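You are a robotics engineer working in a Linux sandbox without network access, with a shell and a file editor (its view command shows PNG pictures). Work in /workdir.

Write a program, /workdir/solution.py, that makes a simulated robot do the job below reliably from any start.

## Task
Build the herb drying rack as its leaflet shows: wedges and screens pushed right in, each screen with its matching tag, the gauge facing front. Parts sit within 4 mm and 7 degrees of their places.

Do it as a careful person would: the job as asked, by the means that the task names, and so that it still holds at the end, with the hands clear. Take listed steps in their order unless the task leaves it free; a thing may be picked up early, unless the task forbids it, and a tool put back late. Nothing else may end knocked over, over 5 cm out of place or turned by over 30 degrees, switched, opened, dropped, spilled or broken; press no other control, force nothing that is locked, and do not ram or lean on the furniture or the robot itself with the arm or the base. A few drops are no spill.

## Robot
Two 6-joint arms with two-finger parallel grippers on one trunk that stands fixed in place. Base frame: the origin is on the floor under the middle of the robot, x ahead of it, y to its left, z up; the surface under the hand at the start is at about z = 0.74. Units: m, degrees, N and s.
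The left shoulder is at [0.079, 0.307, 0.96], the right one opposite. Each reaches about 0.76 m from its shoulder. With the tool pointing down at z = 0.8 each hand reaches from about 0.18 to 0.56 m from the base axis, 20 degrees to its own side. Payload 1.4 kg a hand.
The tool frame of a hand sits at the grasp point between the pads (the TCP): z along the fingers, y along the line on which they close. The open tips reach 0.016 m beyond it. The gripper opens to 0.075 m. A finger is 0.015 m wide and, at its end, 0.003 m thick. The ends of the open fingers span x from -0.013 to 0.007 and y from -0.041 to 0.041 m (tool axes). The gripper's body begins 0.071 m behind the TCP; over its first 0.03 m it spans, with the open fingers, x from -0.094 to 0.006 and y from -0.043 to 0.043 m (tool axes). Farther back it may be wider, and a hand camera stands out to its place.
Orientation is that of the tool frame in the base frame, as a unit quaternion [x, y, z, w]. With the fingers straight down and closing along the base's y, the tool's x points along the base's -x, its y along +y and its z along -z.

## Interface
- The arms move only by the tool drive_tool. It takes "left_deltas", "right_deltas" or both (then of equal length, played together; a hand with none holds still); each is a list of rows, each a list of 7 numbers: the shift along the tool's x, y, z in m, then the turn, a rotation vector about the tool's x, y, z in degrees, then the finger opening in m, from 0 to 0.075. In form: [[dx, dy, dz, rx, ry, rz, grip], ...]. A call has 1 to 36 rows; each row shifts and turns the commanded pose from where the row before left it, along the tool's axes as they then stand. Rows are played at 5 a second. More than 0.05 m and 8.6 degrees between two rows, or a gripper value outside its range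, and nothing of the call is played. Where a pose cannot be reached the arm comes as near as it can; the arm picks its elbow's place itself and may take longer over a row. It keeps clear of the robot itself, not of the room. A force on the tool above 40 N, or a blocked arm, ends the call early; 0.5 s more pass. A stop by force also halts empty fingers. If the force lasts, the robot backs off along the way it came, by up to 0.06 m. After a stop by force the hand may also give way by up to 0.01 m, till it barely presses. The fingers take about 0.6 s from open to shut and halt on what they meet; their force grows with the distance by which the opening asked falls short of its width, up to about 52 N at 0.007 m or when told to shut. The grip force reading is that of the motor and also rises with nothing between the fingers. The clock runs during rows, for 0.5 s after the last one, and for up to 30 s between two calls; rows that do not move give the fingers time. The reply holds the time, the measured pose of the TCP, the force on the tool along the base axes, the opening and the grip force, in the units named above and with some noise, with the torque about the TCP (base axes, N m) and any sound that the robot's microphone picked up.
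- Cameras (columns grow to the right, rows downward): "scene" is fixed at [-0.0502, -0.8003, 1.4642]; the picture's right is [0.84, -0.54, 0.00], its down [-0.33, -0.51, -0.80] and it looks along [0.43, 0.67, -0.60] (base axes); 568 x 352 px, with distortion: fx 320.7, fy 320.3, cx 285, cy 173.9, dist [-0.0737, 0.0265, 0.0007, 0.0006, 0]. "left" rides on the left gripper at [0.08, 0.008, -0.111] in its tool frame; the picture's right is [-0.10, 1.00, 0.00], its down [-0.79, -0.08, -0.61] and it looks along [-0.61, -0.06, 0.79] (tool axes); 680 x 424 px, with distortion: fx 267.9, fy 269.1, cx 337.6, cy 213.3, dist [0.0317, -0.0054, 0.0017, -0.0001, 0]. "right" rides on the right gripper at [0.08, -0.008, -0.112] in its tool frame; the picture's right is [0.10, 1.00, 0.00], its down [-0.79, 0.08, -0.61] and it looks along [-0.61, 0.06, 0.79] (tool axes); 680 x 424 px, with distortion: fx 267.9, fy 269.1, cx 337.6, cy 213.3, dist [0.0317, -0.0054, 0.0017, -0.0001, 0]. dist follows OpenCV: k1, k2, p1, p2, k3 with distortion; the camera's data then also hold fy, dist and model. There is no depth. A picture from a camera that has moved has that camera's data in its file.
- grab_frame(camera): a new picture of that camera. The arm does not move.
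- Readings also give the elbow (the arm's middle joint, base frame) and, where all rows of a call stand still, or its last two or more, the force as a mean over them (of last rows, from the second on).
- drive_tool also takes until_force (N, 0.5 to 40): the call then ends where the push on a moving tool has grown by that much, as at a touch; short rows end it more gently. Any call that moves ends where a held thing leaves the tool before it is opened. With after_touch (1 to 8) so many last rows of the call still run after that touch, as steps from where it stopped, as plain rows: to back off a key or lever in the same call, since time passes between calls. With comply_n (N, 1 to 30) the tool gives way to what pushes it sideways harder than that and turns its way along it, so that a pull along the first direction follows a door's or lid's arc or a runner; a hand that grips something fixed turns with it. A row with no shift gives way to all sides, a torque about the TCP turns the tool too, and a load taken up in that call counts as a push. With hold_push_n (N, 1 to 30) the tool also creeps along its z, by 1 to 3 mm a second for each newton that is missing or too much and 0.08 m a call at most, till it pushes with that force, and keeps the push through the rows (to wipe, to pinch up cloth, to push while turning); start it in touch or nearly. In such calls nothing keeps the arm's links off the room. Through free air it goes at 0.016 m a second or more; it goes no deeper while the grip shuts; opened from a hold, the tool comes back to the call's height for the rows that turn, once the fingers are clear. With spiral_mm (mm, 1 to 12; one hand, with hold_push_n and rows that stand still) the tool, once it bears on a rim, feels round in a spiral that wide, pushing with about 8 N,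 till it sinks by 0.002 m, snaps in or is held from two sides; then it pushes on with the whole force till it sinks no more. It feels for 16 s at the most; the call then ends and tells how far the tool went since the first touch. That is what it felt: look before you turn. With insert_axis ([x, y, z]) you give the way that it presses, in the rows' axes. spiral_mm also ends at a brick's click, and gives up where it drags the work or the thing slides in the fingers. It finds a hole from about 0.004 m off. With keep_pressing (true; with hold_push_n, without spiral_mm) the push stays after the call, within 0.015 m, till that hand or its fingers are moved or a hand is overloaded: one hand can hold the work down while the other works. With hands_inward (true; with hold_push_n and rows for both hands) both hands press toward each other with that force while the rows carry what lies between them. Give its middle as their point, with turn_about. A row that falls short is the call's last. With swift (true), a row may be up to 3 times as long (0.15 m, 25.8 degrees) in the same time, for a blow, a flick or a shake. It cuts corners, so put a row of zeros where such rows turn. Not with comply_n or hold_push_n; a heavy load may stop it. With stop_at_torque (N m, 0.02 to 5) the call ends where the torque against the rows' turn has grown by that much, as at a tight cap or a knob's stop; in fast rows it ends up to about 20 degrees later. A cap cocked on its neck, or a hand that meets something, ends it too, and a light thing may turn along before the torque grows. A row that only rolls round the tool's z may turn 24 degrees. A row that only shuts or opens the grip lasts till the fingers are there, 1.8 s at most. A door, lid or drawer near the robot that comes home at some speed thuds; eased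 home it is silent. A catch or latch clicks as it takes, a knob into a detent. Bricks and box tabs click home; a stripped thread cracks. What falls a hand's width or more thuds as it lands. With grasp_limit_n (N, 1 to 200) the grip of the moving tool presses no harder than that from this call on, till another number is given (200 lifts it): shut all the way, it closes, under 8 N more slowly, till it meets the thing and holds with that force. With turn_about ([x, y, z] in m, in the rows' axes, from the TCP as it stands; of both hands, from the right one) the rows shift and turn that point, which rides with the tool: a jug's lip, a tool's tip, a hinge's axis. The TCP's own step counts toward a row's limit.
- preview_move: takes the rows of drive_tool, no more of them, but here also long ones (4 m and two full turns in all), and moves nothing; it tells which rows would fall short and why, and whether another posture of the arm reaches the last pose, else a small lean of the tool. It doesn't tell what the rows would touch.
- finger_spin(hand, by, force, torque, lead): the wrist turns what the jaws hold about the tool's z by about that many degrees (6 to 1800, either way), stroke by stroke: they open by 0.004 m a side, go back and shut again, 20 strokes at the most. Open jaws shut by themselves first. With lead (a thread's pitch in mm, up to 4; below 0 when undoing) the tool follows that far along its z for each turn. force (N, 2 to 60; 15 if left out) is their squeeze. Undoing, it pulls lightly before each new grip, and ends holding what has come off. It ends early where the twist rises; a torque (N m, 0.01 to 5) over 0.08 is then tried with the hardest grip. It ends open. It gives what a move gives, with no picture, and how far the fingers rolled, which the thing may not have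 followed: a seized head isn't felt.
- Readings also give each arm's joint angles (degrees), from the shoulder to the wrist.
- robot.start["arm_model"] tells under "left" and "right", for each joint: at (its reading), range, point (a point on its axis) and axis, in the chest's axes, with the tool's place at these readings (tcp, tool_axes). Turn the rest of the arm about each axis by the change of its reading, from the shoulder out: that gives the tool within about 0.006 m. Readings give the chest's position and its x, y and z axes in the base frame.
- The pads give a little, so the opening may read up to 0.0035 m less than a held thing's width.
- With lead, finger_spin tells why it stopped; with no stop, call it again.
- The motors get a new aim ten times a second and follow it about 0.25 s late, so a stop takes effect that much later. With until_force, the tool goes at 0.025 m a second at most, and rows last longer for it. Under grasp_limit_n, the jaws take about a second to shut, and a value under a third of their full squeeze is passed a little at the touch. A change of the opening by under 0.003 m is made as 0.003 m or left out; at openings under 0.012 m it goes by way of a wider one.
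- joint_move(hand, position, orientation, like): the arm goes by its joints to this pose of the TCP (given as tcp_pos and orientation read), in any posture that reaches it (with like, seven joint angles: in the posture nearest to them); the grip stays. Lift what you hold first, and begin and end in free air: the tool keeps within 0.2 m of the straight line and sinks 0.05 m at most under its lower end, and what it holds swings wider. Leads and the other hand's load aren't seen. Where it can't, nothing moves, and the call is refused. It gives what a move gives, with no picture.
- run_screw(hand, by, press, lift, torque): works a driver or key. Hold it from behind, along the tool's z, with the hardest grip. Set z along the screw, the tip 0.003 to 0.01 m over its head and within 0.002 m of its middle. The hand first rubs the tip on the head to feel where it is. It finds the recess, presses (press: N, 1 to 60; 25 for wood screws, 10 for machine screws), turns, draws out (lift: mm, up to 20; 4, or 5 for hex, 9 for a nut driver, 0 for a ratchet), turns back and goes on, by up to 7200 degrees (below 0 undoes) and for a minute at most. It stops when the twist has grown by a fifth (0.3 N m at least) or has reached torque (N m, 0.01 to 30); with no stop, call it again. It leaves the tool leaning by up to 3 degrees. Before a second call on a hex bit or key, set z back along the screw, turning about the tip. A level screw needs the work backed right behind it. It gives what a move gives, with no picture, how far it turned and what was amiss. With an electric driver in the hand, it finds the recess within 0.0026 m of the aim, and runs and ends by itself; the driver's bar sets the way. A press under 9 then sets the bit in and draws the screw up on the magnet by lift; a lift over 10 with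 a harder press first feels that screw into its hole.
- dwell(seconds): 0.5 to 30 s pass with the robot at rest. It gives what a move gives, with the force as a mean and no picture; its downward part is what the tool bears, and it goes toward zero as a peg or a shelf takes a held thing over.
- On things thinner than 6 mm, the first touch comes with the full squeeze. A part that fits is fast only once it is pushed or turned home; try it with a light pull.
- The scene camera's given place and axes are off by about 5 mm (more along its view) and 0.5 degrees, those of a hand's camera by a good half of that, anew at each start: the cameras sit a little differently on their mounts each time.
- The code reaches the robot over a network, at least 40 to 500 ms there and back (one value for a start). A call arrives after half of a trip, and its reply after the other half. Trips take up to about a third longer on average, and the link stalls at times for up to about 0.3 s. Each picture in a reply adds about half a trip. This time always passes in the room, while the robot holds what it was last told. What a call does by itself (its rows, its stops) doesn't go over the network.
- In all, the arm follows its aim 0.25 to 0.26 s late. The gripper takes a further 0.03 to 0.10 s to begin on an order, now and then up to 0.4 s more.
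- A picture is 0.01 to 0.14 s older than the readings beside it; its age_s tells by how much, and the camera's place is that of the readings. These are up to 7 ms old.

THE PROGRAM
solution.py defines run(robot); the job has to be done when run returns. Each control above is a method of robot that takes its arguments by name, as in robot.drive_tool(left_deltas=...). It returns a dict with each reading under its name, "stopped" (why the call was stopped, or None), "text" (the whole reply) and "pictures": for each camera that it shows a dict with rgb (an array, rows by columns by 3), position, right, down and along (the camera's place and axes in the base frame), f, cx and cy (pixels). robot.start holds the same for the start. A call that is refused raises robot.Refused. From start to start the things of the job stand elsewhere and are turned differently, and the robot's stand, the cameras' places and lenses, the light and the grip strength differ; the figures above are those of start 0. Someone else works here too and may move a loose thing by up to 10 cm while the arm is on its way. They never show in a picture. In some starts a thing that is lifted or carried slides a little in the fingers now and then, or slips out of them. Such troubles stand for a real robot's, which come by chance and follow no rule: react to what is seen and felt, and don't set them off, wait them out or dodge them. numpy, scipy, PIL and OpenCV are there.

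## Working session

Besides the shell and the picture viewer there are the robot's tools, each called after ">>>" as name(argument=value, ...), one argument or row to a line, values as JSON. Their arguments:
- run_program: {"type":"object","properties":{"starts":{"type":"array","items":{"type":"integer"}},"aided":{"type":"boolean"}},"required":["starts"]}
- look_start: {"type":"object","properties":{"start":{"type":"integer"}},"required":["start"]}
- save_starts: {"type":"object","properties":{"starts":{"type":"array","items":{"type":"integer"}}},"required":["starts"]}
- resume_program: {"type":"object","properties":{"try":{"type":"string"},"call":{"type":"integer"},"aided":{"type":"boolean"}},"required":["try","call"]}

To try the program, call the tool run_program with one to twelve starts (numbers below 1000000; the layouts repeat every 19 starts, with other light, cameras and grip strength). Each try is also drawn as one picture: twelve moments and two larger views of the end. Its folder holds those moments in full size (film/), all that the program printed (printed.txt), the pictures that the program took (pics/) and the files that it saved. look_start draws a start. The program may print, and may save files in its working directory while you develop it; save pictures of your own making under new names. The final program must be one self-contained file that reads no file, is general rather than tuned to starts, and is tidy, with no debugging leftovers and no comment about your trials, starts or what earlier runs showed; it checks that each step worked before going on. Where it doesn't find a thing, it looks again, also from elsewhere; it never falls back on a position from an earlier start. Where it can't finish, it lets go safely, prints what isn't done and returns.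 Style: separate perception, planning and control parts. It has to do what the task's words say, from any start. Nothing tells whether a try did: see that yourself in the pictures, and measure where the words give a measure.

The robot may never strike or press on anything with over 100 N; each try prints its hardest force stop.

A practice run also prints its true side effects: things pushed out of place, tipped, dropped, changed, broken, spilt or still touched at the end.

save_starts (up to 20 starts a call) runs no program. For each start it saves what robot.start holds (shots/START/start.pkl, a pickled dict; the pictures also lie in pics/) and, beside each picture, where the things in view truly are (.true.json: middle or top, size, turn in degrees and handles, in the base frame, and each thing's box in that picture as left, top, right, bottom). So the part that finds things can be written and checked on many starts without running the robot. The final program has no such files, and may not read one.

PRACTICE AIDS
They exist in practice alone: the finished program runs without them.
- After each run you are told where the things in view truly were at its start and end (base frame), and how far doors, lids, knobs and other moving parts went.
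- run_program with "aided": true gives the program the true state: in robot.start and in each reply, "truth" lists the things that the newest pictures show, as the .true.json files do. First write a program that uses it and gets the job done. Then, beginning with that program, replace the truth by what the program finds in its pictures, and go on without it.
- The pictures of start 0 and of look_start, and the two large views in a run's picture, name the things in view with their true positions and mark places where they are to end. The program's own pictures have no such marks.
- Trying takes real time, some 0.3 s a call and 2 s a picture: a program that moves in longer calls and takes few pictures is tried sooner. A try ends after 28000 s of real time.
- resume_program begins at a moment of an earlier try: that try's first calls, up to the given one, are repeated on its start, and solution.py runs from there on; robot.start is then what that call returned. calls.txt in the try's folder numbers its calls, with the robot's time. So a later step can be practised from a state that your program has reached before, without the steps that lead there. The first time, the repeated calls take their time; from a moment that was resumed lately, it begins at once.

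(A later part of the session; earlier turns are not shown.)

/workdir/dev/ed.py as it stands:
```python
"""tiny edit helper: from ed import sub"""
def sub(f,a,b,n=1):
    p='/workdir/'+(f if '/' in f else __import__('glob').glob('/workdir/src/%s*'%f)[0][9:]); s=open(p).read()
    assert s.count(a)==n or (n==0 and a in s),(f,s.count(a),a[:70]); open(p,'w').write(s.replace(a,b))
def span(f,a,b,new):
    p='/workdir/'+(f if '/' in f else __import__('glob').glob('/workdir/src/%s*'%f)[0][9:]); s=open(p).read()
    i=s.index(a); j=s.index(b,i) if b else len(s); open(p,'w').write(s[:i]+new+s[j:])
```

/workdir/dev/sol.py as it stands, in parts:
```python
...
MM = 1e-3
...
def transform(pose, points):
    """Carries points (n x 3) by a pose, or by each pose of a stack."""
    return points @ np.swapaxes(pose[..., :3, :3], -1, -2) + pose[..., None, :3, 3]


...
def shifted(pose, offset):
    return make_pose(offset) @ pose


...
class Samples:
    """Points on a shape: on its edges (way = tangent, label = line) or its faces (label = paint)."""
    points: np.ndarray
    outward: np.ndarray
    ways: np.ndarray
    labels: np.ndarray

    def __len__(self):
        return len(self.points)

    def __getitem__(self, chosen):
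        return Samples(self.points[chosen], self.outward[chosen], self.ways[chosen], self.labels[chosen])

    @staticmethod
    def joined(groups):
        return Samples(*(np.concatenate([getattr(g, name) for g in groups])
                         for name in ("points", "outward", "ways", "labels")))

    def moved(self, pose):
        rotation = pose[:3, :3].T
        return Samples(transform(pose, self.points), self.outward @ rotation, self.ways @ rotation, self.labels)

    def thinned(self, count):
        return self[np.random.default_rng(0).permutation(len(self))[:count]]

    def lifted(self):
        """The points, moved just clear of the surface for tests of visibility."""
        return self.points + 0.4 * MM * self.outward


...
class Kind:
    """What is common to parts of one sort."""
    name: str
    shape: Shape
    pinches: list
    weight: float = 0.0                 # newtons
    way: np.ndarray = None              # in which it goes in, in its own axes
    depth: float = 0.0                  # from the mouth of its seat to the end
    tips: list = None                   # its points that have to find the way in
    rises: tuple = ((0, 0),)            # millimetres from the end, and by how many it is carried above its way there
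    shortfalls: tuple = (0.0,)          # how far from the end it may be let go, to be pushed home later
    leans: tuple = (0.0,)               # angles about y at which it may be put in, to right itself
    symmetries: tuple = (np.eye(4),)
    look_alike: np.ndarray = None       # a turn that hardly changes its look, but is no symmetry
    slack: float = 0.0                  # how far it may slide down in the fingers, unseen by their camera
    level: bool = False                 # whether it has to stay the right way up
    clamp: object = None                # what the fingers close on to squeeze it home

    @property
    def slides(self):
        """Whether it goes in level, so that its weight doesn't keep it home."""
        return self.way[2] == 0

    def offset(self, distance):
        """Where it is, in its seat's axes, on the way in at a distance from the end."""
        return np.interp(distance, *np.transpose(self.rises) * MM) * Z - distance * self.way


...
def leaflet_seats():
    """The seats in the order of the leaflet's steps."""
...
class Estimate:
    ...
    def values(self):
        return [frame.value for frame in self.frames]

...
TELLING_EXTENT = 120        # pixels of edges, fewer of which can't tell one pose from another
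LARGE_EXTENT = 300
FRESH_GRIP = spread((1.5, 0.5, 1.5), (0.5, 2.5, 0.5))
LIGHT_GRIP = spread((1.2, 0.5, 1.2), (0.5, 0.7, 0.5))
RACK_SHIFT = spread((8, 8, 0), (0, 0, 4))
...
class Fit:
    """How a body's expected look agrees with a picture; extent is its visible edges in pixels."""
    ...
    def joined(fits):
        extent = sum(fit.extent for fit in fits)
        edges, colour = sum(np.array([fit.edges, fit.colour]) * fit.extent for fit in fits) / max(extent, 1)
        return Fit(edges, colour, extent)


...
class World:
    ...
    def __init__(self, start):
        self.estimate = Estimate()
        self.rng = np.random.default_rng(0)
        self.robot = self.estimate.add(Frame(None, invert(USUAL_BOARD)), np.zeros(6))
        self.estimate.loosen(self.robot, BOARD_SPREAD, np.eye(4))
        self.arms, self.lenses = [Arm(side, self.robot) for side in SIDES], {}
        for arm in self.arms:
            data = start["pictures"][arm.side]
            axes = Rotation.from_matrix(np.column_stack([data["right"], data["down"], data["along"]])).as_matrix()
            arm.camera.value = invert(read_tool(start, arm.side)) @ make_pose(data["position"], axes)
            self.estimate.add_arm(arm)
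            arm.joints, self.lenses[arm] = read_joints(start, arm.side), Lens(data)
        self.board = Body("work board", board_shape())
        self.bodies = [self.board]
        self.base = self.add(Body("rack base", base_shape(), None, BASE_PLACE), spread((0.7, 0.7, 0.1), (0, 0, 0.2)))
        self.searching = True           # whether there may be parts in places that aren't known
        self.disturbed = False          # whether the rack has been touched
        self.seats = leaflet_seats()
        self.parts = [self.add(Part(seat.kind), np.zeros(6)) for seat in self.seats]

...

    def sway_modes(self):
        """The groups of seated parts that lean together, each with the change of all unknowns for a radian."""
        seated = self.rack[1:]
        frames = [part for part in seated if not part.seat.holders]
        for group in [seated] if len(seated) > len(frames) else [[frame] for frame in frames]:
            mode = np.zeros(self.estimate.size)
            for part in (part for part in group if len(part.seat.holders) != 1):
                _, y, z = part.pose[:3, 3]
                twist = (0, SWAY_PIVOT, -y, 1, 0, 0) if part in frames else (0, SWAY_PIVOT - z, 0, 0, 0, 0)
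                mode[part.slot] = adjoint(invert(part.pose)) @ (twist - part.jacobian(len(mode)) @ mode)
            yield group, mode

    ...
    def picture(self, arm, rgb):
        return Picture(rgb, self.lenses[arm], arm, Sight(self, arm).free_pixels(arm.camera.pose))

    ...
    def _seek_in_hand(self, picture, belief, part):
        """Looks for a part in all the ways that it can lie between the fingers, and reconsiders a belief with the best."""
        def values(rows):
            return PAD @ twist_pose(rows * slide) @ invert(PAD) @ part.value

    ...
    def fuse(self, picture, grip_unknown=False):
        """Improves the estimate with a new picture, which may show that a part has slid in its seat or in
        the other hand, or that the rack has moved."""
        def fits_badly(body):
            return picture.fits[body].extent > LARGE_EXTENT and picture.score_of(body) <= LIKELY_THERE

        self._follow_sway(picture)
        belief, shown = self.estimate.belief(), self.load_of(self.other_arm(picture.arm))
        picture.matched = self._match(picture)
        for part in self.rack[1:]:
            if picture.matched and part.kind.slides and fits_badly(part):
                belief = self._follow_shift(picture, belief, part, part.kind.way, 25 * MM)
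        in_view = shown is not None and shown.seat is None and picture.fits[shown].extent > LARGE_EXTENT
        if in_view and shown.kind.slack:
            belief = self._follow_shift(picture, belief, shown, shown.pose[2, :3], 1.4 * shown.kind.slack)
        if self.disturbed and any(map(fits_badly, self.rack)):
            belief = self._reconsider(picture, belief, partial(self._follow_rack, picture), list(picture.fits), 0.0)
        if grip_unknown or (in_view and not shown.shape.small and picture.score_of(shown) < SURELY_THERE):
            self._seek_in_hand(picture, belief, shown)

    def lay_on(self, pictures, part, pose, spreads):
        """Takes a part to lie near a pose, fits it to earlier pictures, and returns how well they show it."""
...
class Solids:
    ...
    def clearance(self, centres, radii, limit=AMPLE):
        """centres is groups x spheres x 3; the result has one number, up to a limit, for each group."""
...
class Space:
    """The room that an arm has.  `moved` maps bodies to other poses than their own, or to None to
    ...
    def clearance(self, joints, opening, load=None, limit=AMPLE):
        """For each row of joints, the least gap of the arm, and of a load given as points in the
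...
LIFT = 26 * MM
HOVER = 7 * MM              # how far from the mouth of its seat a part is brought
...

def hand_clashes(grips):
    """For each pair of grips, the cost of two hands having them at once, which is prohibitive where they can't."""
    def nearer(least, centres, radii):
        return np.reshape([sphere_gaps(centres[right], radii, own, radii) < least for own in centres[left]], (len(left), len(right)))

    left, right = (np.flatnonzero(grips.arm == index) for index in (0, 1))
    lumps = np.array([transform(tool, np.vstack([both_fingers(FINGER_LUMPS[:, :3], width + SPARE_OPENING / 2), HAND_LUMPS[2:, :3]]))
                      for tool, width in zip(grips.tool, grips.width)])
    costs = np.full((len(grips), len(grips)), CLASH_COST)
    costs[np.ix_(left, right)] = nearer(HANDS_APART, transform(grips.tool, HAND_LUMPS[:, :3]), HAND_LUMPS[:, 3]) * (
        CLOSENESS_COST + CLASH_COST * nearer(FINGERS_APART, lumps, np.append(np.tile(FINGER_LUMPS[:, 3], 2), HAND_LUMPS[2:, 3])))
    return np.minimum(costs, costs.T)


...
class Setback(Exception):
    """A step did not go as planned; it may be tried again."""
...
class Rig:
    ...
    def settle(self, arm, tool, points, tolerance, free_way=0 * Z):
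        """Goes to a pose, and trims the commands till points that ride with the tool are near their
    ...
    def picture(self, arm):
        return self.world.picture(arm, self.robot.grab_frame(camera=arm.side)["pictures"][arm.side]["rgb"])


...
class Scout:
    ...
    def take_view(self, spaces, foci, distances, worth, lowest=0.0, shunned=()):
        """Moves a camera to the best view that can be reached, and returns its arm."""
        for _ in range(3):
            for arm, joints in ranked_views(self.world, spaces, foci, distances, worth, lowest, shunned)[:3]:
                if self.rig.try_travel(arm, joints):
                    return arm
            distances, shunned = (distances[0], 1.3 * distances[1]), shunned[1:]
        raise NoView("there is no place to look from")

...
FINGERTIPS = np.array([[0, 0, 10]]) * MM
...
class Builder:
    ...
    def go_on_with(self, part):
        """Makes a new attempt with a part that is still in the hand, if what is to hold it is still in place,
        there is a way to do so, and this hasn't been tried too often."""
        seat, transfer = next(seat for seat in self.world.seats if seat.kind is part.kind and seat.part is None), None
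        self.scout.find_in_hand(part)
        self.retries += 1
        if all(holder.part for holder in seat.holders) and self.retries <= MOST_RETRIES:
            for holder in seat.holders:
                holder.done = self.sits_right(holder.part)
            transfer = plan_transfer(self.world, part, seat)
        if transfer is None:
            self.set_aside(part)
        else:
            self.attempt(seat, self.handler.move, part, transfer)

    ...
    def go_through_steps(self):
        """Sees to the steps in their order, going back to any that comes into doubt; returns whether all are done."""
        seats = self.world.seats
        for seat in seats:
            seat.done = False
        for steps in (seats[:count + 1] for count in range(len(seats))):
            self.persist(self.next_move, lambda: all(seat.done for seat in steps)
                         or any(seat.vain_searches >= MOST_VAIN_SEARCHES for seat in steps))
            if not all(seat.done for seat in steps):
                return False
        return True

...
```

```bash
cd /workdir/dev; cat > e_lift.py <<'E'
from ed import *
sub('52','''def hand_clashes(grips):''','''def lift_needed(world, part):
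    """How far a held part has to rise to be clear of a holder or seat that it still stands in."""
    heights = np.arange(0, part.kind.depth + LIFT, 2 * MM)
    points = transform(shifted(part.pose, heights[:, None] * Z), part.shape.probes)
    touching = Space(world, part.parent).solids.clearance(points, np.zeros(points.shape[1])) < 2 * MM
    return heights[touching.argmin()] + 2 * HOVER if touching[0] and not part.kind.slides else 0.0


def hand_clashes(grips):''')
sub('74','''    @staticmethod
    def holds(arm, grip):''','''    def lift_clear(self, part):
        arm, height = part.parent, lift_needed(self.world, part)
        if height:
            self.rig.settle(arm, shifted(arm.pose, height * Z), FINGERTIPS, 4 * MM)

    @staticmethod
    def holds(arm, grip):''')
sub('78','''        self.retries += 1
''','''        self.retries += 1
        self.handler.lift_clear(part)
''')
sub('44','''        self.seats = leaflet_seats()''','''        self.mismatches = 0             # pictures in a row that don't show what they should
        self.seats = leaflet_seats()''')
sub('44','''            self._seek_in_hand(picture, belief, shown)
''','''            self._seek_in_hand(picture, belief, shown)
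        self.mismatches = 0 if picture.matched else self.mismatches + (Fit.joined(picture.fits.values()).extent > LARGE_EXTENT)
''')
sub('44','''LARGE_EXTENT = 300
''','''LARGE_EXTENT = 300
MOST_MISMATCHES = 8
''')
sub('44','''    def sway_modes(self):''','''    @property
    def out_of_place(self):
        """Whether the whole work seems to be elsewhere, so that it isn't safe to go on."""
        return self.mismatches >= MOST_MISMATCHES

    def sway_modes(self):''')
sub('70','''reached, and returns its arm."""
''','''reached, and returns its arm."""
        if self.world.out_of_place:
            raise Setback("the pictures no longer show the work where it was")
''')
sub('78','''lambda: all(seat.done for seat in steps)
''','''lambda: all(seat.done for seat in steps) or self.world.out_of_place
''')
E
PYTHONPATH=. python3 e_lift.py; cd ..; grep -n "def shifted" -A8 src/10*; grep -n "def board_shape" -A28 src/20*; grep -n "probes" src/20*
```

```text
61:def shifted(pose, offset):
62-    return make_pose(offset) @ pose
63-
64-
65-def twist_pose(twist):
66-    twist = np.asarray(twist, float)
67-    return make_pose(twist[..., :3], rotation_of(twist[..., 3:]))
68-
69-
194:def board_shape():
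195-    return Shape([block(330, 860, (-BOARD_THICKNESS, 0), "teal"),
196-                  block(about(90, 90), about(365, 90), (0, 22), "pine"),
197-                  block(about(-115, 20), about(365, 104), (0, 16), "pine"),
198-                  block(about(-45, 20), about(365, 104), (0, 16), "pine"),
199-                  block(about(80, 28), about(-395, 28), (0, 18), "pine")], spacing=5)
200-
201-
202-def base_shape():
203-    slots = [block(74, about(side * FRAME_OFFSET, 10.8), (6, 30)) for side in (1, -1)]
204-    return Shape(hollowed(block(120, 190, (0, BASE_TOP), "walnut"), *slots), spacing=3)
205-
206-
207-def frame_shape():
208-    """A side frame: the origin is under its foot, the runners point along y."""
209-    blocks = [block(100, 17.4, (0, 12), "pine"), block(100, 7.6, (164, 178), "pine"),
210-              block(70, 8, (-18, 0), "pine")]
211-    blocks += hollowed(block(30, 8, (178, 213), "pine"), block(7.6, 20, (193.5, 204.2)))
212-    blocks += [block((side * 34, side * 50), 7.6, (12, 164), "pine") for side in (1, -1)]
213-    for level in 16 + RUNNER_PITCH * np.arange(4):
214-        blocks += [block(92, (3.8, 13), (level, level + 6), "pine"), block(68, 7.6, (level, level + 15), "pine")]
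215-    return Shape(blocks, spacing=3)
216-
217-
218-def bar_shape():
219-    slots = [block(32, about(side * FRAME_OFFSET, 10), 40) for side in (1, -1)]
220-    return Shape(hollowed(block(48, 196, (0, 16), "cherry"), *slots, block(11.8, 11.8, 40)))
221-
222-
165:    def probes(self):
```

```bash
cd /workdir/dev; PYTHONPATH=. python3 - <<'E'
from ed import *
sub('52','heights = np.arange(0, part.kind.depth + LIFT, 2 * MM)','heights = np.arange(-4 * MM, part.kind.depth + LIFT, 2 * MM)')
E
cd ..; ./di "ONLIFT=1;NDROPS=1;TARGETS=['right frame','left frame'];STEPS=2"
```

```text
CK=None;STEPS=14;ISEED=0;ALARM=0;ONLIFT=1;NDROPS=1;TARGETS=['right frame','left frame'];STEPS=2
imports
```

>>> run_program(
  starts=[61,62,63,64,65,66,67,68],
  aided=true,
)

```text
start 61: the program ran to its end; ended at 279 s after 128 calls; force stops 0; side effects: none; picture: runs/061_start61/film.png
truly, at the start (base frame, m): side frame middle [0.575, 0.399, 0.872], turned -92.0 degrees; side frame middle [0.573, 0.347, 0.872], turned 88.0 degrees; top bar middle [0.359, -0.396, 0.76], turned -172.0 degrees; wedge key middle [0.338, -0.034, 0.764], turned 64.0 degrees; wedge key middle [0.578, -0.452, 0.747], turned 8.0 degrees; humidity gauge middle [0.542, -0.3, 0.783], turned -14.0 degrees; nettle screen middle [0.386, -0.19, 0.76], turned -92.0 degrees; nettle tag middle [0.368, 0.35, 0.771], turned -92.0 degrees; calendula screen middle [0.561, 0.214, 0.76], turned -92.0 degrees; calendula tag middle [0.37, 0.412, 0.771], turned -92.0 degrees; lavender screen middle [0.384, 0.212, 0.76], turned -119.0 degrees; lavender tag middle [0.438, 0.347, 0.771], turned -92.0 degrees; chamomile screen middle [0.546, -0.196, 0.76], turned -92.0 degrees; chamomile tag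 middle [0.44, 0.409, 0.771], turned -92.0 degrees; plantain salve tin middle [0.373, -0.616, 0.749], turned -92.0 degrees; teal work board middle [0.471, 0.012, 0.757], turned -92.0 degrees
truly, at the end (base frame, m): side frame middle [0.549, 0.079, 0.876], turned -92.0 degrees; side frame middle [0.543, -0.061, 0.876], turned 88.0 degrees; top bar middle [0.359, -0.396, 0.76], turned -172.0 degrees; wedge key middle [0.338, -0.034, 0.764], turned 64.0 degrees; wedge key middle [0.578, -0.452, 0.747], turned 8.0 degrees; humidity gauge middle [0.542, -0.3, 0.783], turned -14.0 degrees; nettle screen middle [0.386, -0.19, 0.76], turned -92.0 degrees; nettle tag middle [0.368, 0.35, 0.771], turned -92.0 degrees; calendula screen middle [0.561, 0.214, 0.76], turned -92.0 degrees; calendula tag middle [0.37, 0.412, 0.771], turned -92.0 degrees; lavender screen middle [0.384, 0.212, 0.76], turned -119.0 degrees; lavender tag middle [0.438, 0.347, 0.771], turned -92.0 degrees; chamomile screen middle [0.546, -0.196, 0.76], turned -92.0 degrees; teal work board middle [0.471, 0.012, 0.757], turned -92.0 degrees; rack base middle [0.546, 0.009, 0.765], turned -92.0 degrees; herb drying rack leaflet middle [0.814, -0.089, 0.873], turned -83.0 degrees
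Setback: injected drop right frame

start 62: the program ran to its end; ended at 1141 s after 422 calls; force stops 0; side effects: none; picture: runs/061_start62/film.png
truly, at the start (base frame, m): side frame middle [0.612, 0.294, 0.872], turned -92.0 degrees; side frame middle [0.61, 0.242, 0.872], turned 88.0 degrees; top bar middle [0.544, -0.425, 0.76], turned -2.0 degrees; wedge key middle [0.337, -0.438, 0.764], turned 148.0 degrees; wedge key middle [0.382, -0.556, 0.747], turned 165.0 degrees; humidity gauge middle [0.571, -0.491, 0.788], turned -92.0 degrees; nettle screen middle [0.421, -0.295, 0.76], turned -92.0 degrees; nettle tag middle [0.405, 0.245, 0.771], turned -92.0 degrees; calendula screen middle [0.597, 0.109, 0.76], turned -92.0 degrees; calendula tag middle [0.408, 0.307, 0.771], turned -92.0 degrees; lavender screen middle [0.437, 0.115, 0.76], turned -92.0 degrees; lavender tag middle [0.475, 0.243, 0.771], turned -92.0 degrees; chamomile screen middle [0.581, -0.301, 0.76], turned -92.0 degrees; chamomile tag middle [0.478, 0.304, 0.771], turned -92.0 degrees; teal work board middle [0.507, -0.093, 0.757], turned -92.0 degrees; rack base middle [0.582, -0.096, 0.765], turned -92.0 degrees
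truly, at the end (base frame, m): side frame middle [0.761, 0.288, 0.798], turned -92.0 degrees; side frame middle [0.579, -0.166, 0.876], turned 88.0 degrees; top bar middle [0.544, -0.425, 0.76], turned -2.0 degrees; wedge key middle [0.337, -0.438, 0.764], turned 148.0 degrees; wedge key middle [0.382, -0.556, 0.747], turned 165.0 degrees; humidity gauge middle [0.571, -0.491, 0.788], turned -92.0 degrees; nettle screen middle [0.421, -0.295, 0.76], turned -92.0 degrees; calendula screen middle [0.597, 0.109, 0.76], turned -92.0 degrees; lavender screen middle [0.437, 0.115, 0.76], turned -92.0 degrees; chamomile screen middle [0.581, -0.301, 0.76], turned -92.0 degrees
Setback: injected drop left frame
Setback: the side frame was not found
Setback: the side frame was not found
Setback: the side frame was not found
Setback: the side frame was not found
Setback: the side frame was not found
UNDONE ['left frame'] True

start 63: the program ran to its end; ended at 335 s after 147 calls; force stops 0; side effects: none; picture: runs/061_start63/film.png
truly, at the start (base frame, m): side frame middle [0.525, 0.359, 0.872], turned -90.0 degrees; side frame middle [0.525, 0.307, 0.872], turned 90.0 degrees; top bar middle [0.488, -0.362, 0.76], turned 0.0 degrees; wedge key middle [0.282, -0.051, 0.764], turned -177.0 degrees; wedge key middle [0.363, -0.459, 0.764], turned -5.0 degrees; humidity gauge middle [0.518, -0.427, 0.788], turned -90.0 degrees; nettle screen middle [0.36, -0.238, 0.76], turned -90.0 degrees; nettle tag middle [0.32, 0.301, 0.771], turned -90.0 degrees; calendula screen middle [0.518, 0.173, 0.76], turned -90.0 degrees; calendula tag middle [0.32, 0.363, 0.771], turned -90.0 degrees; lavender screen middle [0.358, 0.172, 0.76], turned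 -90.0 degrees; lavender tag middle [0.39, 0.301, 0.771], turned -90.0 degrees; chamomile screen middle [0.52, -0.237, 0.76], turned -90.0 degrees; chamomile tag middle [0.39, 0.363, 0.771], turned -90.0 degrees; teal work board middle [0.437, -0.032, 0.757], turned -90.0 degrees; plantain salve tin middle [0.365, -0.663, 0.749], turned -90.0 degrees
truly, at the end (base frame, m): side frame middle [0.511, 0.038, 0.876], turned -90.0 degrees; side frame middle [0.512, -0.102, 0.876], turned 90.0 degrees; top bar middle [0.488, -0.362, 0.76], turned 0.0 degrees; wedge key middle [0.363, -0.459, 0.764], turned -5.0 degrees; humidity gauge middle [0.519, -0.427, 0.788], turned -90.0 degrees; nettle screen middle [0.36, -0.238, 0.76], turned -90.0 degrees; nettle tag middle [0.32, 0.301, 0.771], turned -90.0 degrees; calendula screen middle [0.518, 0.173, 0.76], turned -90.0 degrees; calendula tag middle [0.32, 0.363, 0.771], turned -90.0 degrees; lavender screen middle [0.358, 0.172, 0.76], turned -90.0 degrees; lavender tag middle [0.39, 0.301, 0.771], turned -90.0 degrees; chamomile screen middle [0.52, -0.237, 0.76], turned -90.0 degrees; chamomile tag middle [0.39, 0.363, 0.771], turned -90.0 degrees; rack base middle [0.512, -0.032, 0.765], turned -90.0 degrees; teal work board middle [0.437, -0.032, 0.757], turned -90.0 degrees; herb drying rack leaflet middle [0.762, -0.026, 0.873], turned -99.0 degrees
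Setback: injected drop left frame

start 64: the program ran to its end; ended at 284 s after 124 calls; force stops 0; side effects: none; picture: runs/061_start64/film.png
truly, at the start (base frame, m): side frame middle [0.522, 0.252, 0.872], turned -91.0 degrees; side frame middle [0.522, 0.2, 0.872], turned 89.0 degrees; top bar middle [0.475, -0.469, 0.76], turned -1.0 degrees; wedge key middle [0.332, -0.211, 0.764], turned 18.0 degrees; wedge key middle [0.541, -0.531, 0.764], turned -153.0 degrees; humidity gauge middle [0.334, -0.581, 0.758], turned -13.0 degrees; nettle screen middle [0.335, -0.342, 0.76], turned -165.0 degrees; nettle tag middle [0.317, 0.197, 0.771], turned -91.0 degrees; calendula screen middle [0.513, 0.066, 0.76], turned -91.0 degrees; calendula tag middle [0.317, 0.259, 0.771], turned -91.0 degrees; lavender screen middle [0.353, 0.068, 0.76], turned -91.0 degrees; lavender tag middle [0.387, 0.196, 0.771], turned -91.0 degrees; chamomile screen middle [0.508, -0.344, 0.76], turned -91.0 degrees; chamomile tag middle [0.387, 0.258, 0.771], turned -91.0 degrees; teal work board middle [0.428, -0.138, 0.757], turned -91.0 degrees; rack base middle [0.503, -0.139, 0.765], turned -91.0 degrees
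truly, at the end (base frame, m): side frame middle [0.504, -0.069, 0.876], turned -90.0 degrees; side frame middle [0.503, -0.209, 0.876], turned 89.0 degrees; top bar middle [0.475, -0.469, 0.76], turned -1.0 degrees; wedge key middle [0.332, -0.211, 0.764], turned 18.0 degrees; wedge key middle [0.541, -0.531, 0.764], turned -153.0 degrees; humidity gauge middle [0.334, -0.581, 0.758], turned -13.0 degrees; nettle screen middle [0.335, -0.342, 0.76], turned -165.0 degrees; calendula screen middle [0.513, 0.066, 0.76], turned -91.0 degrees; calendula tag middle [0.317, 0.259, 0.771], turned -91.0 degrees; lavender screen middle [0.353, 0.068, 0.76], turned -91.0 degrees; lavender tag middle [0.387, 0.196, 0.771], turned -91.0 degrees; chamomile screen middle [0.508, -0.344, 0.76], turned -91.0 degrees; teal work board middle [0.428, -0.138, 0.757], turned -91.0 degrees; rack base middle [0.503, -0.139, 0.765], turned -91.0 degrees; herb drying rack leaflet middle [0.746, -0.225, 0.873], turned -86.0 degrees
Setback: injected drop right frame

start 65: the program ran to its end; ended at 300 s after 128 calls; force stops 0; side effects: none; picture: runs/061_start65/film.png
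truly, at the start (base frame, m): side frame middle [0.604, 0.313, 0.872], turned -95.0 degrees; side frame middle [0.599, 0.262, 0.872], turned 85.0 degrees; top bar middle [0.498, -0.401, 0.76], turned -5.0 degrees; wedge key middle [0.303, -0.446, 0.764], turned 130.0 degrees; wedge key middle [0.633, -0.442, 0.747], turned -90.0 degrees; humidity gauge middle [0.526, -0.514, 0.771], turned -101.0 degrees; nettle screen middle [0.382, -0.265, 0.76], turned -95.0 degrees; nettle tag middle [0.395, 0.276, 0.771], turned -95.0 degrees; calendula screen middle [0.579, 0.129, 0.76], turned -95.0 degrees; calendula tag middle [0.401, 0.337, 0.771], turned -95.0 degrees; lavender screen middle [0.42, 0.144, 0.76], turned -95.0 degrees; lavender tag middle [0.465, 0.269, 0.771], turned -95.0 degrees; chamomile screen middle [0.542, -0.279, 0.76], turned -95.0 degrees; chamomile tag middle [0.47, 0.331, 0.771], turned -95.0 degrees; teal work board middle [0.479, -0.068, 0.757], turned -95.0 degrees; rack base middle [0.553, -0.075, 0.765], turned -95.0 degrees
truly, at the end (base frame, m): side frame middle [0.559, -0.005, 0.876], turned -95.0 degrees; side frame middle [0.546, -0.144, 0.876], turned 85.0 degrees; top bar middle [0.498, -0.401, 0.76], turned -5.0 degrees; wedge key middle [0.303, -0.446, 0.764], turned 130.0 degrees; wedge key middle [0.633, -0.442, 0.747], turned -90.0 degrees; humidity gauge middle [0.526, -0.514, 0.771], turned -101.0 degrees; nettle screen middle [0.382, -0.265, 0.76], turned -95.0 degrees; nettle tag middle [0.395, 0.276, 0.771], turned -95.0 degrees; calendula screen middle [0.579, 0.129, 0.76], turned -95.0 degrees; calendula tag middle [0.401, 0.337, 0.771], turned -95.0 degrees; lavender screen middle [0.42, 0.144, 0.76], turned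 -95.0 degrees; lavender tag middle [0.465, 0.269, 0.771], turned -95.0 degrees; chamomile screen middle [0.542, -0.279, 0.76], turned -95.0 degrees; teal work board middle [0.479, -0.068, 0.757], turned -95.0 degrees; rack base middle [0.553, -0.075, 0.765], turned -95.0 degrees; herb drying rack leaflet middle [0.776, -0.189, 0.873], turned -100.0 degrees
Setback: injected drop right frame

start 66: the program ran to its end; ended at 368 s after 148 calls; force stops 0; side effects: none; picture: runs/061_start66/film.png
truly, at the start (base frame, m): side frame middle [0.612, 0.331, 0.872], turned -96.0 degrees; side frame middle [0.607, 0.279, 0.872], turned 84.0 degrees; top bar middle [0.496, -0.382, 0.76], turned -6.0 degrees; wedge key middle [0.373, -0.429, 0.764], turned -172.0 degrees; wedge key middle [0.317, -0.476, 0.759], turned 94.0 degrees; humidity gauge middle [0.512, -0.475, 0.783], turned -112.0 degrees; nettle screen middle [0.382, -0.244, 0.76], turned -96.0 degrees; nettle tag middle [0.402, 0.296, 0.771], turned -96.0 degrees; calendula screen middle [0.585, 0.147, 0.76], turned -96.0 degrees; calendula tag middle [0.409, 0.358, 0.771], turned -96.0 degrees; lavender screen middle [0.426, 0.164, 0.76], turned -96.0 degrees; lavender tag middle [0.472, 0.289, 0.771], turned -96.0 degrees; chamomile screen middle [0.542, -0.261, 0.76], turned -96.0 degrees; chamomile tag middle [0.478, 0.35, 0.771], turned -96.0 degrees; teal work board middle [0.481, -0.048, 0.757], turned -96.0 degrees; rack base middle [0.556, -0.056, 0.765], turned -96.0 degrees
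truly, at the end (base frame, m): side frame middle [0.563, 0.014, 0.876], turned -96.0 degrees; side frame middle [0.548, -0.126, 0.876], turned 84.0 degrees; top bar middle [0.496, -0.382, 0.76], turned -6.0 degrees; wedge key middle [0.373, -0.429, 0.764], turned -172.0 degrees; wedge key middle [0.317, -0.477, 0.759], turned 94.0 degrees; humidity gauge middle [0.512, -0.475, 0.783], turned -112.0 degrees; nettle screen middle [0.382, -0.244, 0.76], turned -96.0 degrees; nettle tag middle [0.402, 0.296, 0.771], turned -96.0 degrees; calendula screen middle [0.585, 0.147, 0.76], turned -96.0 degrees; calendula tag middle [0.409, 0.358, 0.771], turned -96.0 degrees; lavender screen middle [0.426, 0.164, 0.76], turned -96.0 degrees; lavender tag middle [0.472, 0.289, 0.771], turned -96.0 degrees; chamomile screen middle [0.542, -0.261, 0.76], turned -96.0 degrees; teal work board middle [0.481, -0.048, 0.757], turned -96.0 degrees; rack base middle [0.556, -0.056, 0.765], turned -96.0 degrees; herb drying rack leaflet middle [0.776, -0.161, 0.873], turned -99.0 degrees
Setback: injected drop left frame

start 67: the program ran to its end; ended at 261 s after 115 calls; force stops 0; side effects: none; picture: runs/061_start67/film.png
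truly, at the start (base frame, m): side frame middle [0.48, 0.442, 0.872], turned -88.0 degrees; side frame middle [0.482, 0.39, 0.872], turned 92.0 degrees; top bar middle [0.467, -0.28, 0.76], turned 2.0 degrees; wedge key middle [0.297, -0.383, 0.764], turned 163.0 degrees; wedge key middle [0.533, -0.34, 0.764], turned -96.0 degrees; humidity gauge middle [0.5, -0.344, 0.788], turned -88.0 degrees; nettle screen middle [0.335, -0.16, 0.76], turned -88.0 degrees; nettle tag middle [0.277, 0.378, 0.771], turned -88.0 degrees; calendula screen middle [0.479, 0.256, 0.76], turned -88.0 degrees; calendula tag middle [0.275, 0.44, 0.771], turned -88.0 degrees; lavender screen middle [0.319, 0.25, 0.76], turned -88.0 degrees; lavender tag middle [0.347, 0.38, 0.771], turned -88.0 degrees; chamomile screen middle [0.511, -0.142, 0.76], turned 91.0 degrees; chamomile tag middle [0.345, 0.442, 0.771], turned -88.0 degrees; plantain salve tin middle [0.354, -0.585, 0.749], turned -88.0 degrees; wrapped soap middle [0.515, -0.609, 0.749], turned -4.0 degrees
truly, at the end (base frame, m): side frame middle [0.478, 0.121, 0.876], turned -88.0 degrees; side frame middle [0.482, -0.019, 0.876], turned 92.0 degrees; top bar middle [0.467, -0.28, 0.76], turned 2.0 degrees; wedge key middle [0.297, -0.383, 0.764], turned 163.0 degrees; wedge key middle [0.533, -0.34, 0.764], turned -96.0 degrees; humidity gauge middle [0.5, -0.344, 0.788], turned -88.0 degrees; nettle screen middle [0.335, -0.16, 0.76], turned -88.0 degrees; nettle tag middle [0.277, 0.378, 0.771], turned -88.0 degrees; calendula screen middle [0.479, 0.256, 0.76], turned -88.0 degrees; calendula tag middle [0.275, 0.44, 0.771], turned -88.0 degrees; lavender screen middle [0.319, 0.25, 0.76], turned -88.0 degrees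; lavender tag middle [0.347, 0.38, 0.771], turned -88.0 degrees; chamomile screen middle [0.511, -0.142, 0.76], turned 91.0 degrees; teal work board middle [0.405, 0.048, 0.757], turned -88.0 degrees; rack base middle [0.48, 0.051, 0.765], turned -88.0 degrees; herb drying rack leaflet middle [0.747, 0.036, 0.873], turned -90.0 degrees
Setback: injected drop right frame

start 68: the program ran to its end; ended at 289 s after 119 calls; force stops 0; side effects: none; picture: runs/061_start68/film.png
truly, at the start (base frame, m): side frame middle [0.519, 0.322, 0.872], turned -87.0 degrees; side frame middle [0.522, 0.27, 0.872], turned 93.0 degrees; top bar middle [0.521, -0.4, 0.76], turned 3.0 degrees; wedge key middle [0.349, -0.086, 0.764], turned 144.0 degrees; wedge key middle [0.483, -0.516, 0.747], turned -176.0 degrees; humidity gauge middle [0.56, -0.496, 0.783], turned -62.0 degrees; nettle screen middle [0.386, -0.283, 0.76], turned -87.0 degrees; nettle tag middle [0.318, 0.253, 0.771], turned -87.0 degrees; calendula screen middle [0.539, 0.149, 0.76], turned -74.0 degrees; calendula tag middle [0.314, 0.315, 0.771], turned -87.0 degrees; lavender screen middle [0.362, 0.126, 0.76], turned -87.0 degrees; lavender tag middle [0.387, 0.257, 0.771], turned -87.0 degrees; chamomile screen middle [0.546, -0.273, 0.76], turned -87.0 degrees; chamomile tag middle [0.384, 0.319, 0.771], turned -87.0 degrees; teal work board middle [0.452, -0.074, 0.757], turned -87.0 degrees; rack base middle [0.527, -0.069, 0.765], turned -87.0 degrees
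truly, at the end (base frame, m): side frame middle [0.522, 0.0, 0.876], turned -87.0 degrees; side frame middle [0.531, -0.139, 0.876], turned 94.0 degrees; top bar middle [0.521, -0.4, 0.76], turned 3.0 degrees; wedge key middle [0.349, -0.086, 0.764], turned 144.0 degrees; wedge key middle [0.483, -0.516, 0.747], turned -176.0 degrees; humidity gauge middle [0.56, -0.496, 0.783], turned -62.0 degrees; nettle screen middle [0.386, -0.283, 0.76], turned -87.0 degrees; nettle tag middle [0.318, 0.253, 0.771], turned -87.0 degrees; calendula screen middle [0.539, 0.149, 0.76], turned -74.0 degrees; calendula tag middle [0.314, 0.315, 0.771], turned -87.0 degrees; lavender screen middle [0.362, 0.126, 0.76], turned -87.0 degrees; lavender tag middle [0.387, 0.257, 0.771], turned -87.0 degrees; chamomile screen middle [0.546, -0.273, 0.76], turned -87.0 degrees; chamomile tag middle [0.384, 0.319, 0.771], turned -87.0 degrees; teal work board middle [0.452, -0.074, 0.757], turned -87.0 degrees; rack base middle [0.527, -0.069, 0.765], turned -87.0 degrees
Setback: injected drop left frame
```

View /workdir/runs/061_start62/film.png

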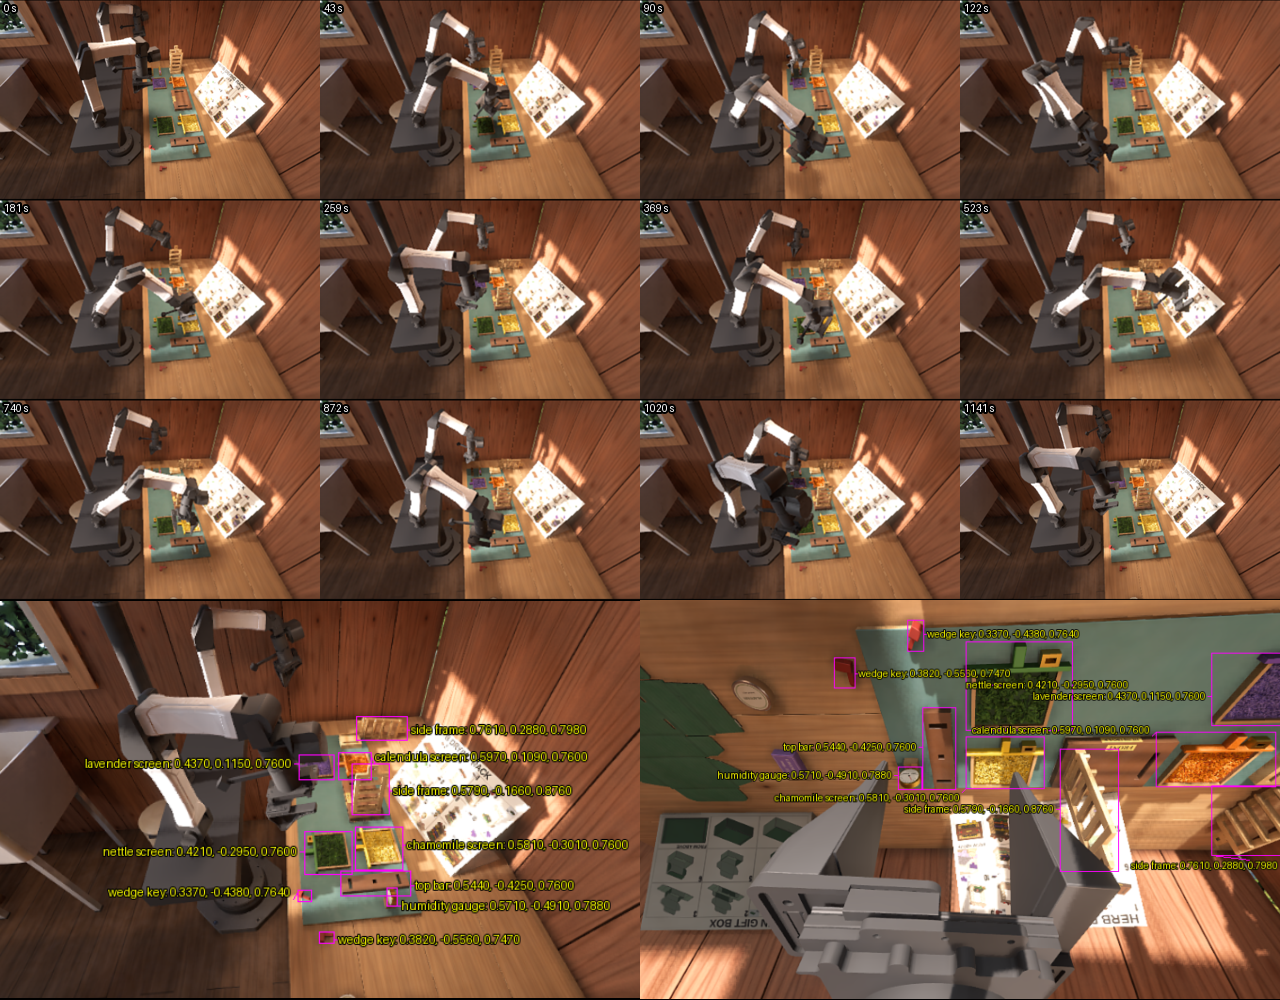

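```bash
cd /workdir; cat src/46*; grep -n "def rests" -A26 src/20*
```

```text
# ==================================================================================================
# Perception: finding parts that lie about
# ==================================================================================================

TABLE_LEVEL = -BOARD_THICKNESS * MM
WORK_AREA = np.array([[-260, -600], [260, 520]]) * MM
LYING_FLAT = spread((2, 2, 0.15), (0.2, 0.2, 3))
LYING_ASKEW = spread(2, 4)
IN_HOLDER = spread((0.8, 0.8, 0.4), (0.3, 0.3, 1))
PICTURES_PER_POSE = 4


class Ground:
    """The heights of all that a loose part could lie on, as far as it begins below a ceiling.  Outlines
    are drawn a little too narrow, or else generously."""
    CELL = 2 * MM

    def __init__(self, world, part, ceiling=0.0, generous=False):
        self.origin = WORK_AREA[0] - 0.15
        self.heights = np.full(((WORK_AREA[1] + 0.15 - self.origin) / self.CELL).astype(int), TABLE_LEVEL, np.float32)
        solids = [transform(body.pose, box_corners(box)) for body in world.bodies for box in body.shape.boxes
                  if body.known and body is not part and not body.held]
        for corners in sorted(solids, key=lambda corners: corners[:, 2].max()):
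            if corners[:, 2].min() < max(ceiling, 30 * MM):
                outline = np.rint((corners[:, :2] - self.origin) / self.CELL).astype(np.int32)[:, ::-1]
                cv2.fillConvexPoly(self.heights, cv2.convexHull(outline), float(corners[:, 2].max()))
        self.heights = cv2.dilate(self.heights, np.ones((7, 7))) if generous else cv2.erode(self.heights, np.ones((3, 3)))

    def under(self, points):
        cells = np.clip(np.rint((points[..., :2] - self.origin) / self.CELL).astype(int), 0, np.array(self.heights.shape) - 1)
        return self.heights[cells[..., 0], cells[..., 1]]

    def dropped(self, points, poses):
        """The poses, raised or lowered till one of some points on them touches."""
        points = applied(poses[:, :3], np.pad(points, ((0, 0), (0, 1)), constant_values=1))
        return shifted(poses, (self.under(points) - points[..., 2]).max(-1)[..., None] * Z)


def area_grid(spacing):
    return np.stack(np.meshgrid(*(np.arange(low, high, spacing) for low, high in WORK_AREA.T)), -1).reshape(-1, 2)


def near_board(world, places):
    return (np.abs(places) < world.board.shape.bounds[0, 3:5] + 40 * MM).all(1)


def colour_map(shape, pictures, places, ground):
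    """How much some pictures show a shape's paints over places on the ground."""
    levels = [place_of(pose, shape.mass_centre)[2] for pose, _ in shape.rests]
    results, paints = [], np.unique(shape.sketch[1][0].labels)
    for level in (min(levels), min(max(levels), 30 * MM)):
        points = np.column_stack([places, ground.under(places) + level])
        totals, counts = np.zeros(len(places)), np.ones(len(places))
        for picture in pictures:
            local = transform(invert(picture.pose), points)
            totals += np.max([picture.paint_evidence(paint, local, 2, shape.small) for paint in paints], 0)
            counts += picture.shows(points)
        results.append(totals / counts)
    return np.max(results, 0)


def view_scores(shape, poses, pictures, sigma):
    """How well a shape at many poses explains the pictures that show each pose best."""
    centres = place_of(poses, shape.centre)
    weights = np.array([p.shows(centres) * np.minimum(0.25 / length(centres - p.pose[:3, 3]), 1) ** 2 for p in pictures])
    weights[weights < np.sort(weights, 0)[-min(len(pictures), PICTURES_PER_POSE)]] = 0
    scores = np.zeros(len(poses))
    for picture, weight in zip(pictures, weights):
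        if weight.any():
            scores[weight > 0] += weight[weight > 0] * match_scores(shape, poses[weight > 0], picture, sigma)
    return scores / (weights.sum(0) + 0.35)


def lying_places(world, part, pictures, near=None, reach=0.15):
    """Poses in which a part might lie, best first, each with its score and the spread to give it.
    The search covers the whole work area, or the reach around and below a point.  A part that has gone
    missing may have fallen, and so lie in more ways than one that was laid out."""
    shape, rng, fallen = part.shape, world.rng, part.lost_at is not None
    ground = Ground(world, part, 0.0 if near is None else near[2])
    twins = np.array([other.centre for other in world.parts if other.kind is part.kind and other.known]).reshape(-1, 3)
    ways = [(pose, steady) for pose, steady in shape.rests if pose[2, 2] > 0.99 or fallen or not part.kind.level]
    rests, supports = np.array([pose for pose, _ in ways]), shape.probes[:90]
    likelihoods = np.array([steady + 20 * DEG * shape.small + 40 * DEG * (pose[2, 2] > 0.99) for pose, steady in ways])
    large, places = not shape.small, area_grid(5 * MM)
    if near is not None:
        places = places[np.argsort(length(places - near[:2]))[:int(np.pi * (reach / (5 * MM)) ** 2)]]
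    odds = np.exp((4 if large else 6) * colour_map(shape, pictures, places, ground))
    odds *= np.where(ground.under(places) > 1 * MM, 0.7 if fallen else 0.1, 1) * np.where(near_board(world, places), 1, 0.2)
    count = min(16000, 3000 + 7000 * fallen + 12 * len(places)) if large else min(30000, 16000 + 6 * len(places))
    samples = np.column_stack([places[rng.choice(len(places), count, p=odds / odds.sum())] + rng.normal(0, 3 * MM, (count, 2)),
                               rng.normal(0, DEG, (count, 2)) * rng.choice([0, 0, 4, 10 * fallen] if large else [0, 0, 18], (count, 1)),
                               rng.uniform(-np.pi, np.pi, count),
                               rng.choice(len(rests), count, p=likelihoods / likelihoods.sum())])

    def poses_of(rows, lean=1):
        upright = turn(Z, rows[:, 4]) @ rests[np.rint(rows[:, 5]).astype(int)]
        leaning = turn(X, lean * rows[:, 2]) @ turn(Y, lean * rows[:, 3]) @ upright
        return ground.dropped(supports, shifted(leaning, np.pad(rows[:, :2], ((0, 0), (0, 1)))))

    def taken(poses):
        return (length((place_of(poses, shape.centre)[..., None, :] - twins) * (1, 1, 0.5)) < 22 * MM).any(-1)

    def score(rows, sigma):
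        poses = poses_of(rows)
        raised = place_of(poses, shape.mass_centre)[:, 2] - rests[np.rint(rows[:, 5]).astype(int), 2] @ [*shape.mass_centre, 1]
        return (view_scores(shape, poses, pictures, sigma) - taken(poses) - (0.04 if fallen else 0.12) * (raised > 6 * MM)
                - 0.08 * length(rows[:, 2:4]))

    widths = np.array([15 * MM, 15 * MM, 2 * DEG, 2 * DEG, 12 * DEG, 1e-6] if large else
                      [7 * MM, 7 * MM, 6 * DEG, 6 * DEG, 25 * DEG, 1e-6])
    sigmas = [8, 8, 8, 4, 4, 4, 2, 2, 2, 2] if large else [4, 4, 2, 2, 2, 2, 1, 1, 1, 1]
    rows, scores = climb_peaks(score, samples, widths, sigmas, rng, 10 + count // 600)
    result = []
    for pose, flat, value in zip(poses_of(rows), poses_of(rows, 0), scores):
        under = ground.under(transform(flat, shape.mass_centre + 8 * MM * sphere_directions(12)))
        shift, lean = gap_between(pose, flat)
        level = np.ptp(under) < 1 * MM and shift < 6 * MM and lean < (1.5 if fallen and large else 8) * DEG
        result.append((flat, value, LYING_FLAT) if level else (pose, value, LYING_ASKEW))
    for pose in HOLDER_POSES.get(part.name, ()):
        if (near is None or length(pose[:2, 3] - near[:2]) < reach) and not taken(pose):
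            head_start = 0.35 if large and part.lost_over(pose) else 0.1
            result.append((pose, view_scores(shape, pose[None], pictures, 2)[0] + head_start, IN_HOLDER))
    return sorted(result, key=lambda place: -place[1])


def distinct_places(places, count, distance, angle=np.pi):
    """The first few places of a list that differ from each other by a distance or an angle."""
    result = []
    for place in places:
        gaps = [gap_between(place[0], other[0]) for other in result]
        if len(result) < count and all(shift > distance or turned > angle for shift, turned in gaps):
            result.append(place)
    return result


def shows_elsewhere(world, part, picture):
    """Whether a picture shows a lying part clearly better somewhere near than where it is thought to be."""
    belief, (pose, _, spreads) = world.estimate.belief(), lying_places(world, part, [picture], part.centre, 0.11)[0]
    fit = world.lay_on([picture], part, pose, spreads)
    world.estimate.restore(belief)
    return fit.score > picture.fits[part].score + CLEARLY_BETTER and fit.extent > picture.fits[part].extent / 2


def best_place(world, part, close, others, near):
    """Lays a part where it best explains some close pictures of the ground near a point; returns that fit."""
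    part.known = False
    places = distinct_places(lying_places(world, part, close + others, near, 35 * MM), 4, 4 * MM, 12 * DEG)
    scores = [world.lay_on(close, part, pose, spreads).score + 0.3 * score for pose, score, spreads in places]
    pose, _, spreads = places[np.argmax(scores)]
    if part.kind.look_alike is not None:
        fit, other_way = world.lay_on(close, part, pose, spreads), part.pose @ part.kind.look_alike
        if world.lay_on(close, part, other_way, LYING_ASKEW).score > fit.score + CLEARLY_BETTER / 2:
            pose, spreads = other_way, LYING_ASKEW
    return world.lay_on(close, part, pose, spreads)


106:    def rests(self):
107-        """The ways in which the shape can lie: its pose on the plane z = 0 with its weight over the
108-        origin, and the angle by which it can lean before it tips."""
109-        result = []
110-        for plane in np.unique(ConvexHull(self.corners).equations.round(4), axis=0):
111-            pose = make_pose(rotation=aligning(unit(plane[:3]), -Z)) @ make_pose(-self.mass_centre)
112-            points = transform(pose, self.corners)
113-            height = -points[:, 2].min()
114-            footing = ConvexHull(points[points[:, 2] < 0.1 * MM - height, :2], qhull_options="QJ")
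115-            steadiness = np.arctan2(-footing.equations[:, 2].max(), height)
116-            if steadiness > 4 * DEG and all(gap_between(pose, other)[1] > 3 * DEG for other, _ in result):
117-                result.append((shifted(pose, height * Z), steadiness))
118-        return result
119-
120-    def _paint_at(self, points):
121-        """A number for the paint of the box round each point; 0 in free air."""
122-        inside = box_distance(points, self.drawn) < 0
123-        numbers = np.array([self.paints.index(paint) + 1 for paint in self.paints])
124-        return np.where(inside.any(1), numbers[inside.argmax(1)], 0)
125-
126-    @cached_property
127-    def edges(self):
128-        """Samples of the creases, outlines and paint borders."""
129-        lines, seen = {}, set()
130-        groups = []
131-        for box, axis, first, second in itertools.product(self.drawn, range(3), (0, 3), (0, 3)):
132-            u, v = (axis + 1) % 3, (axis + 2) % 3
```

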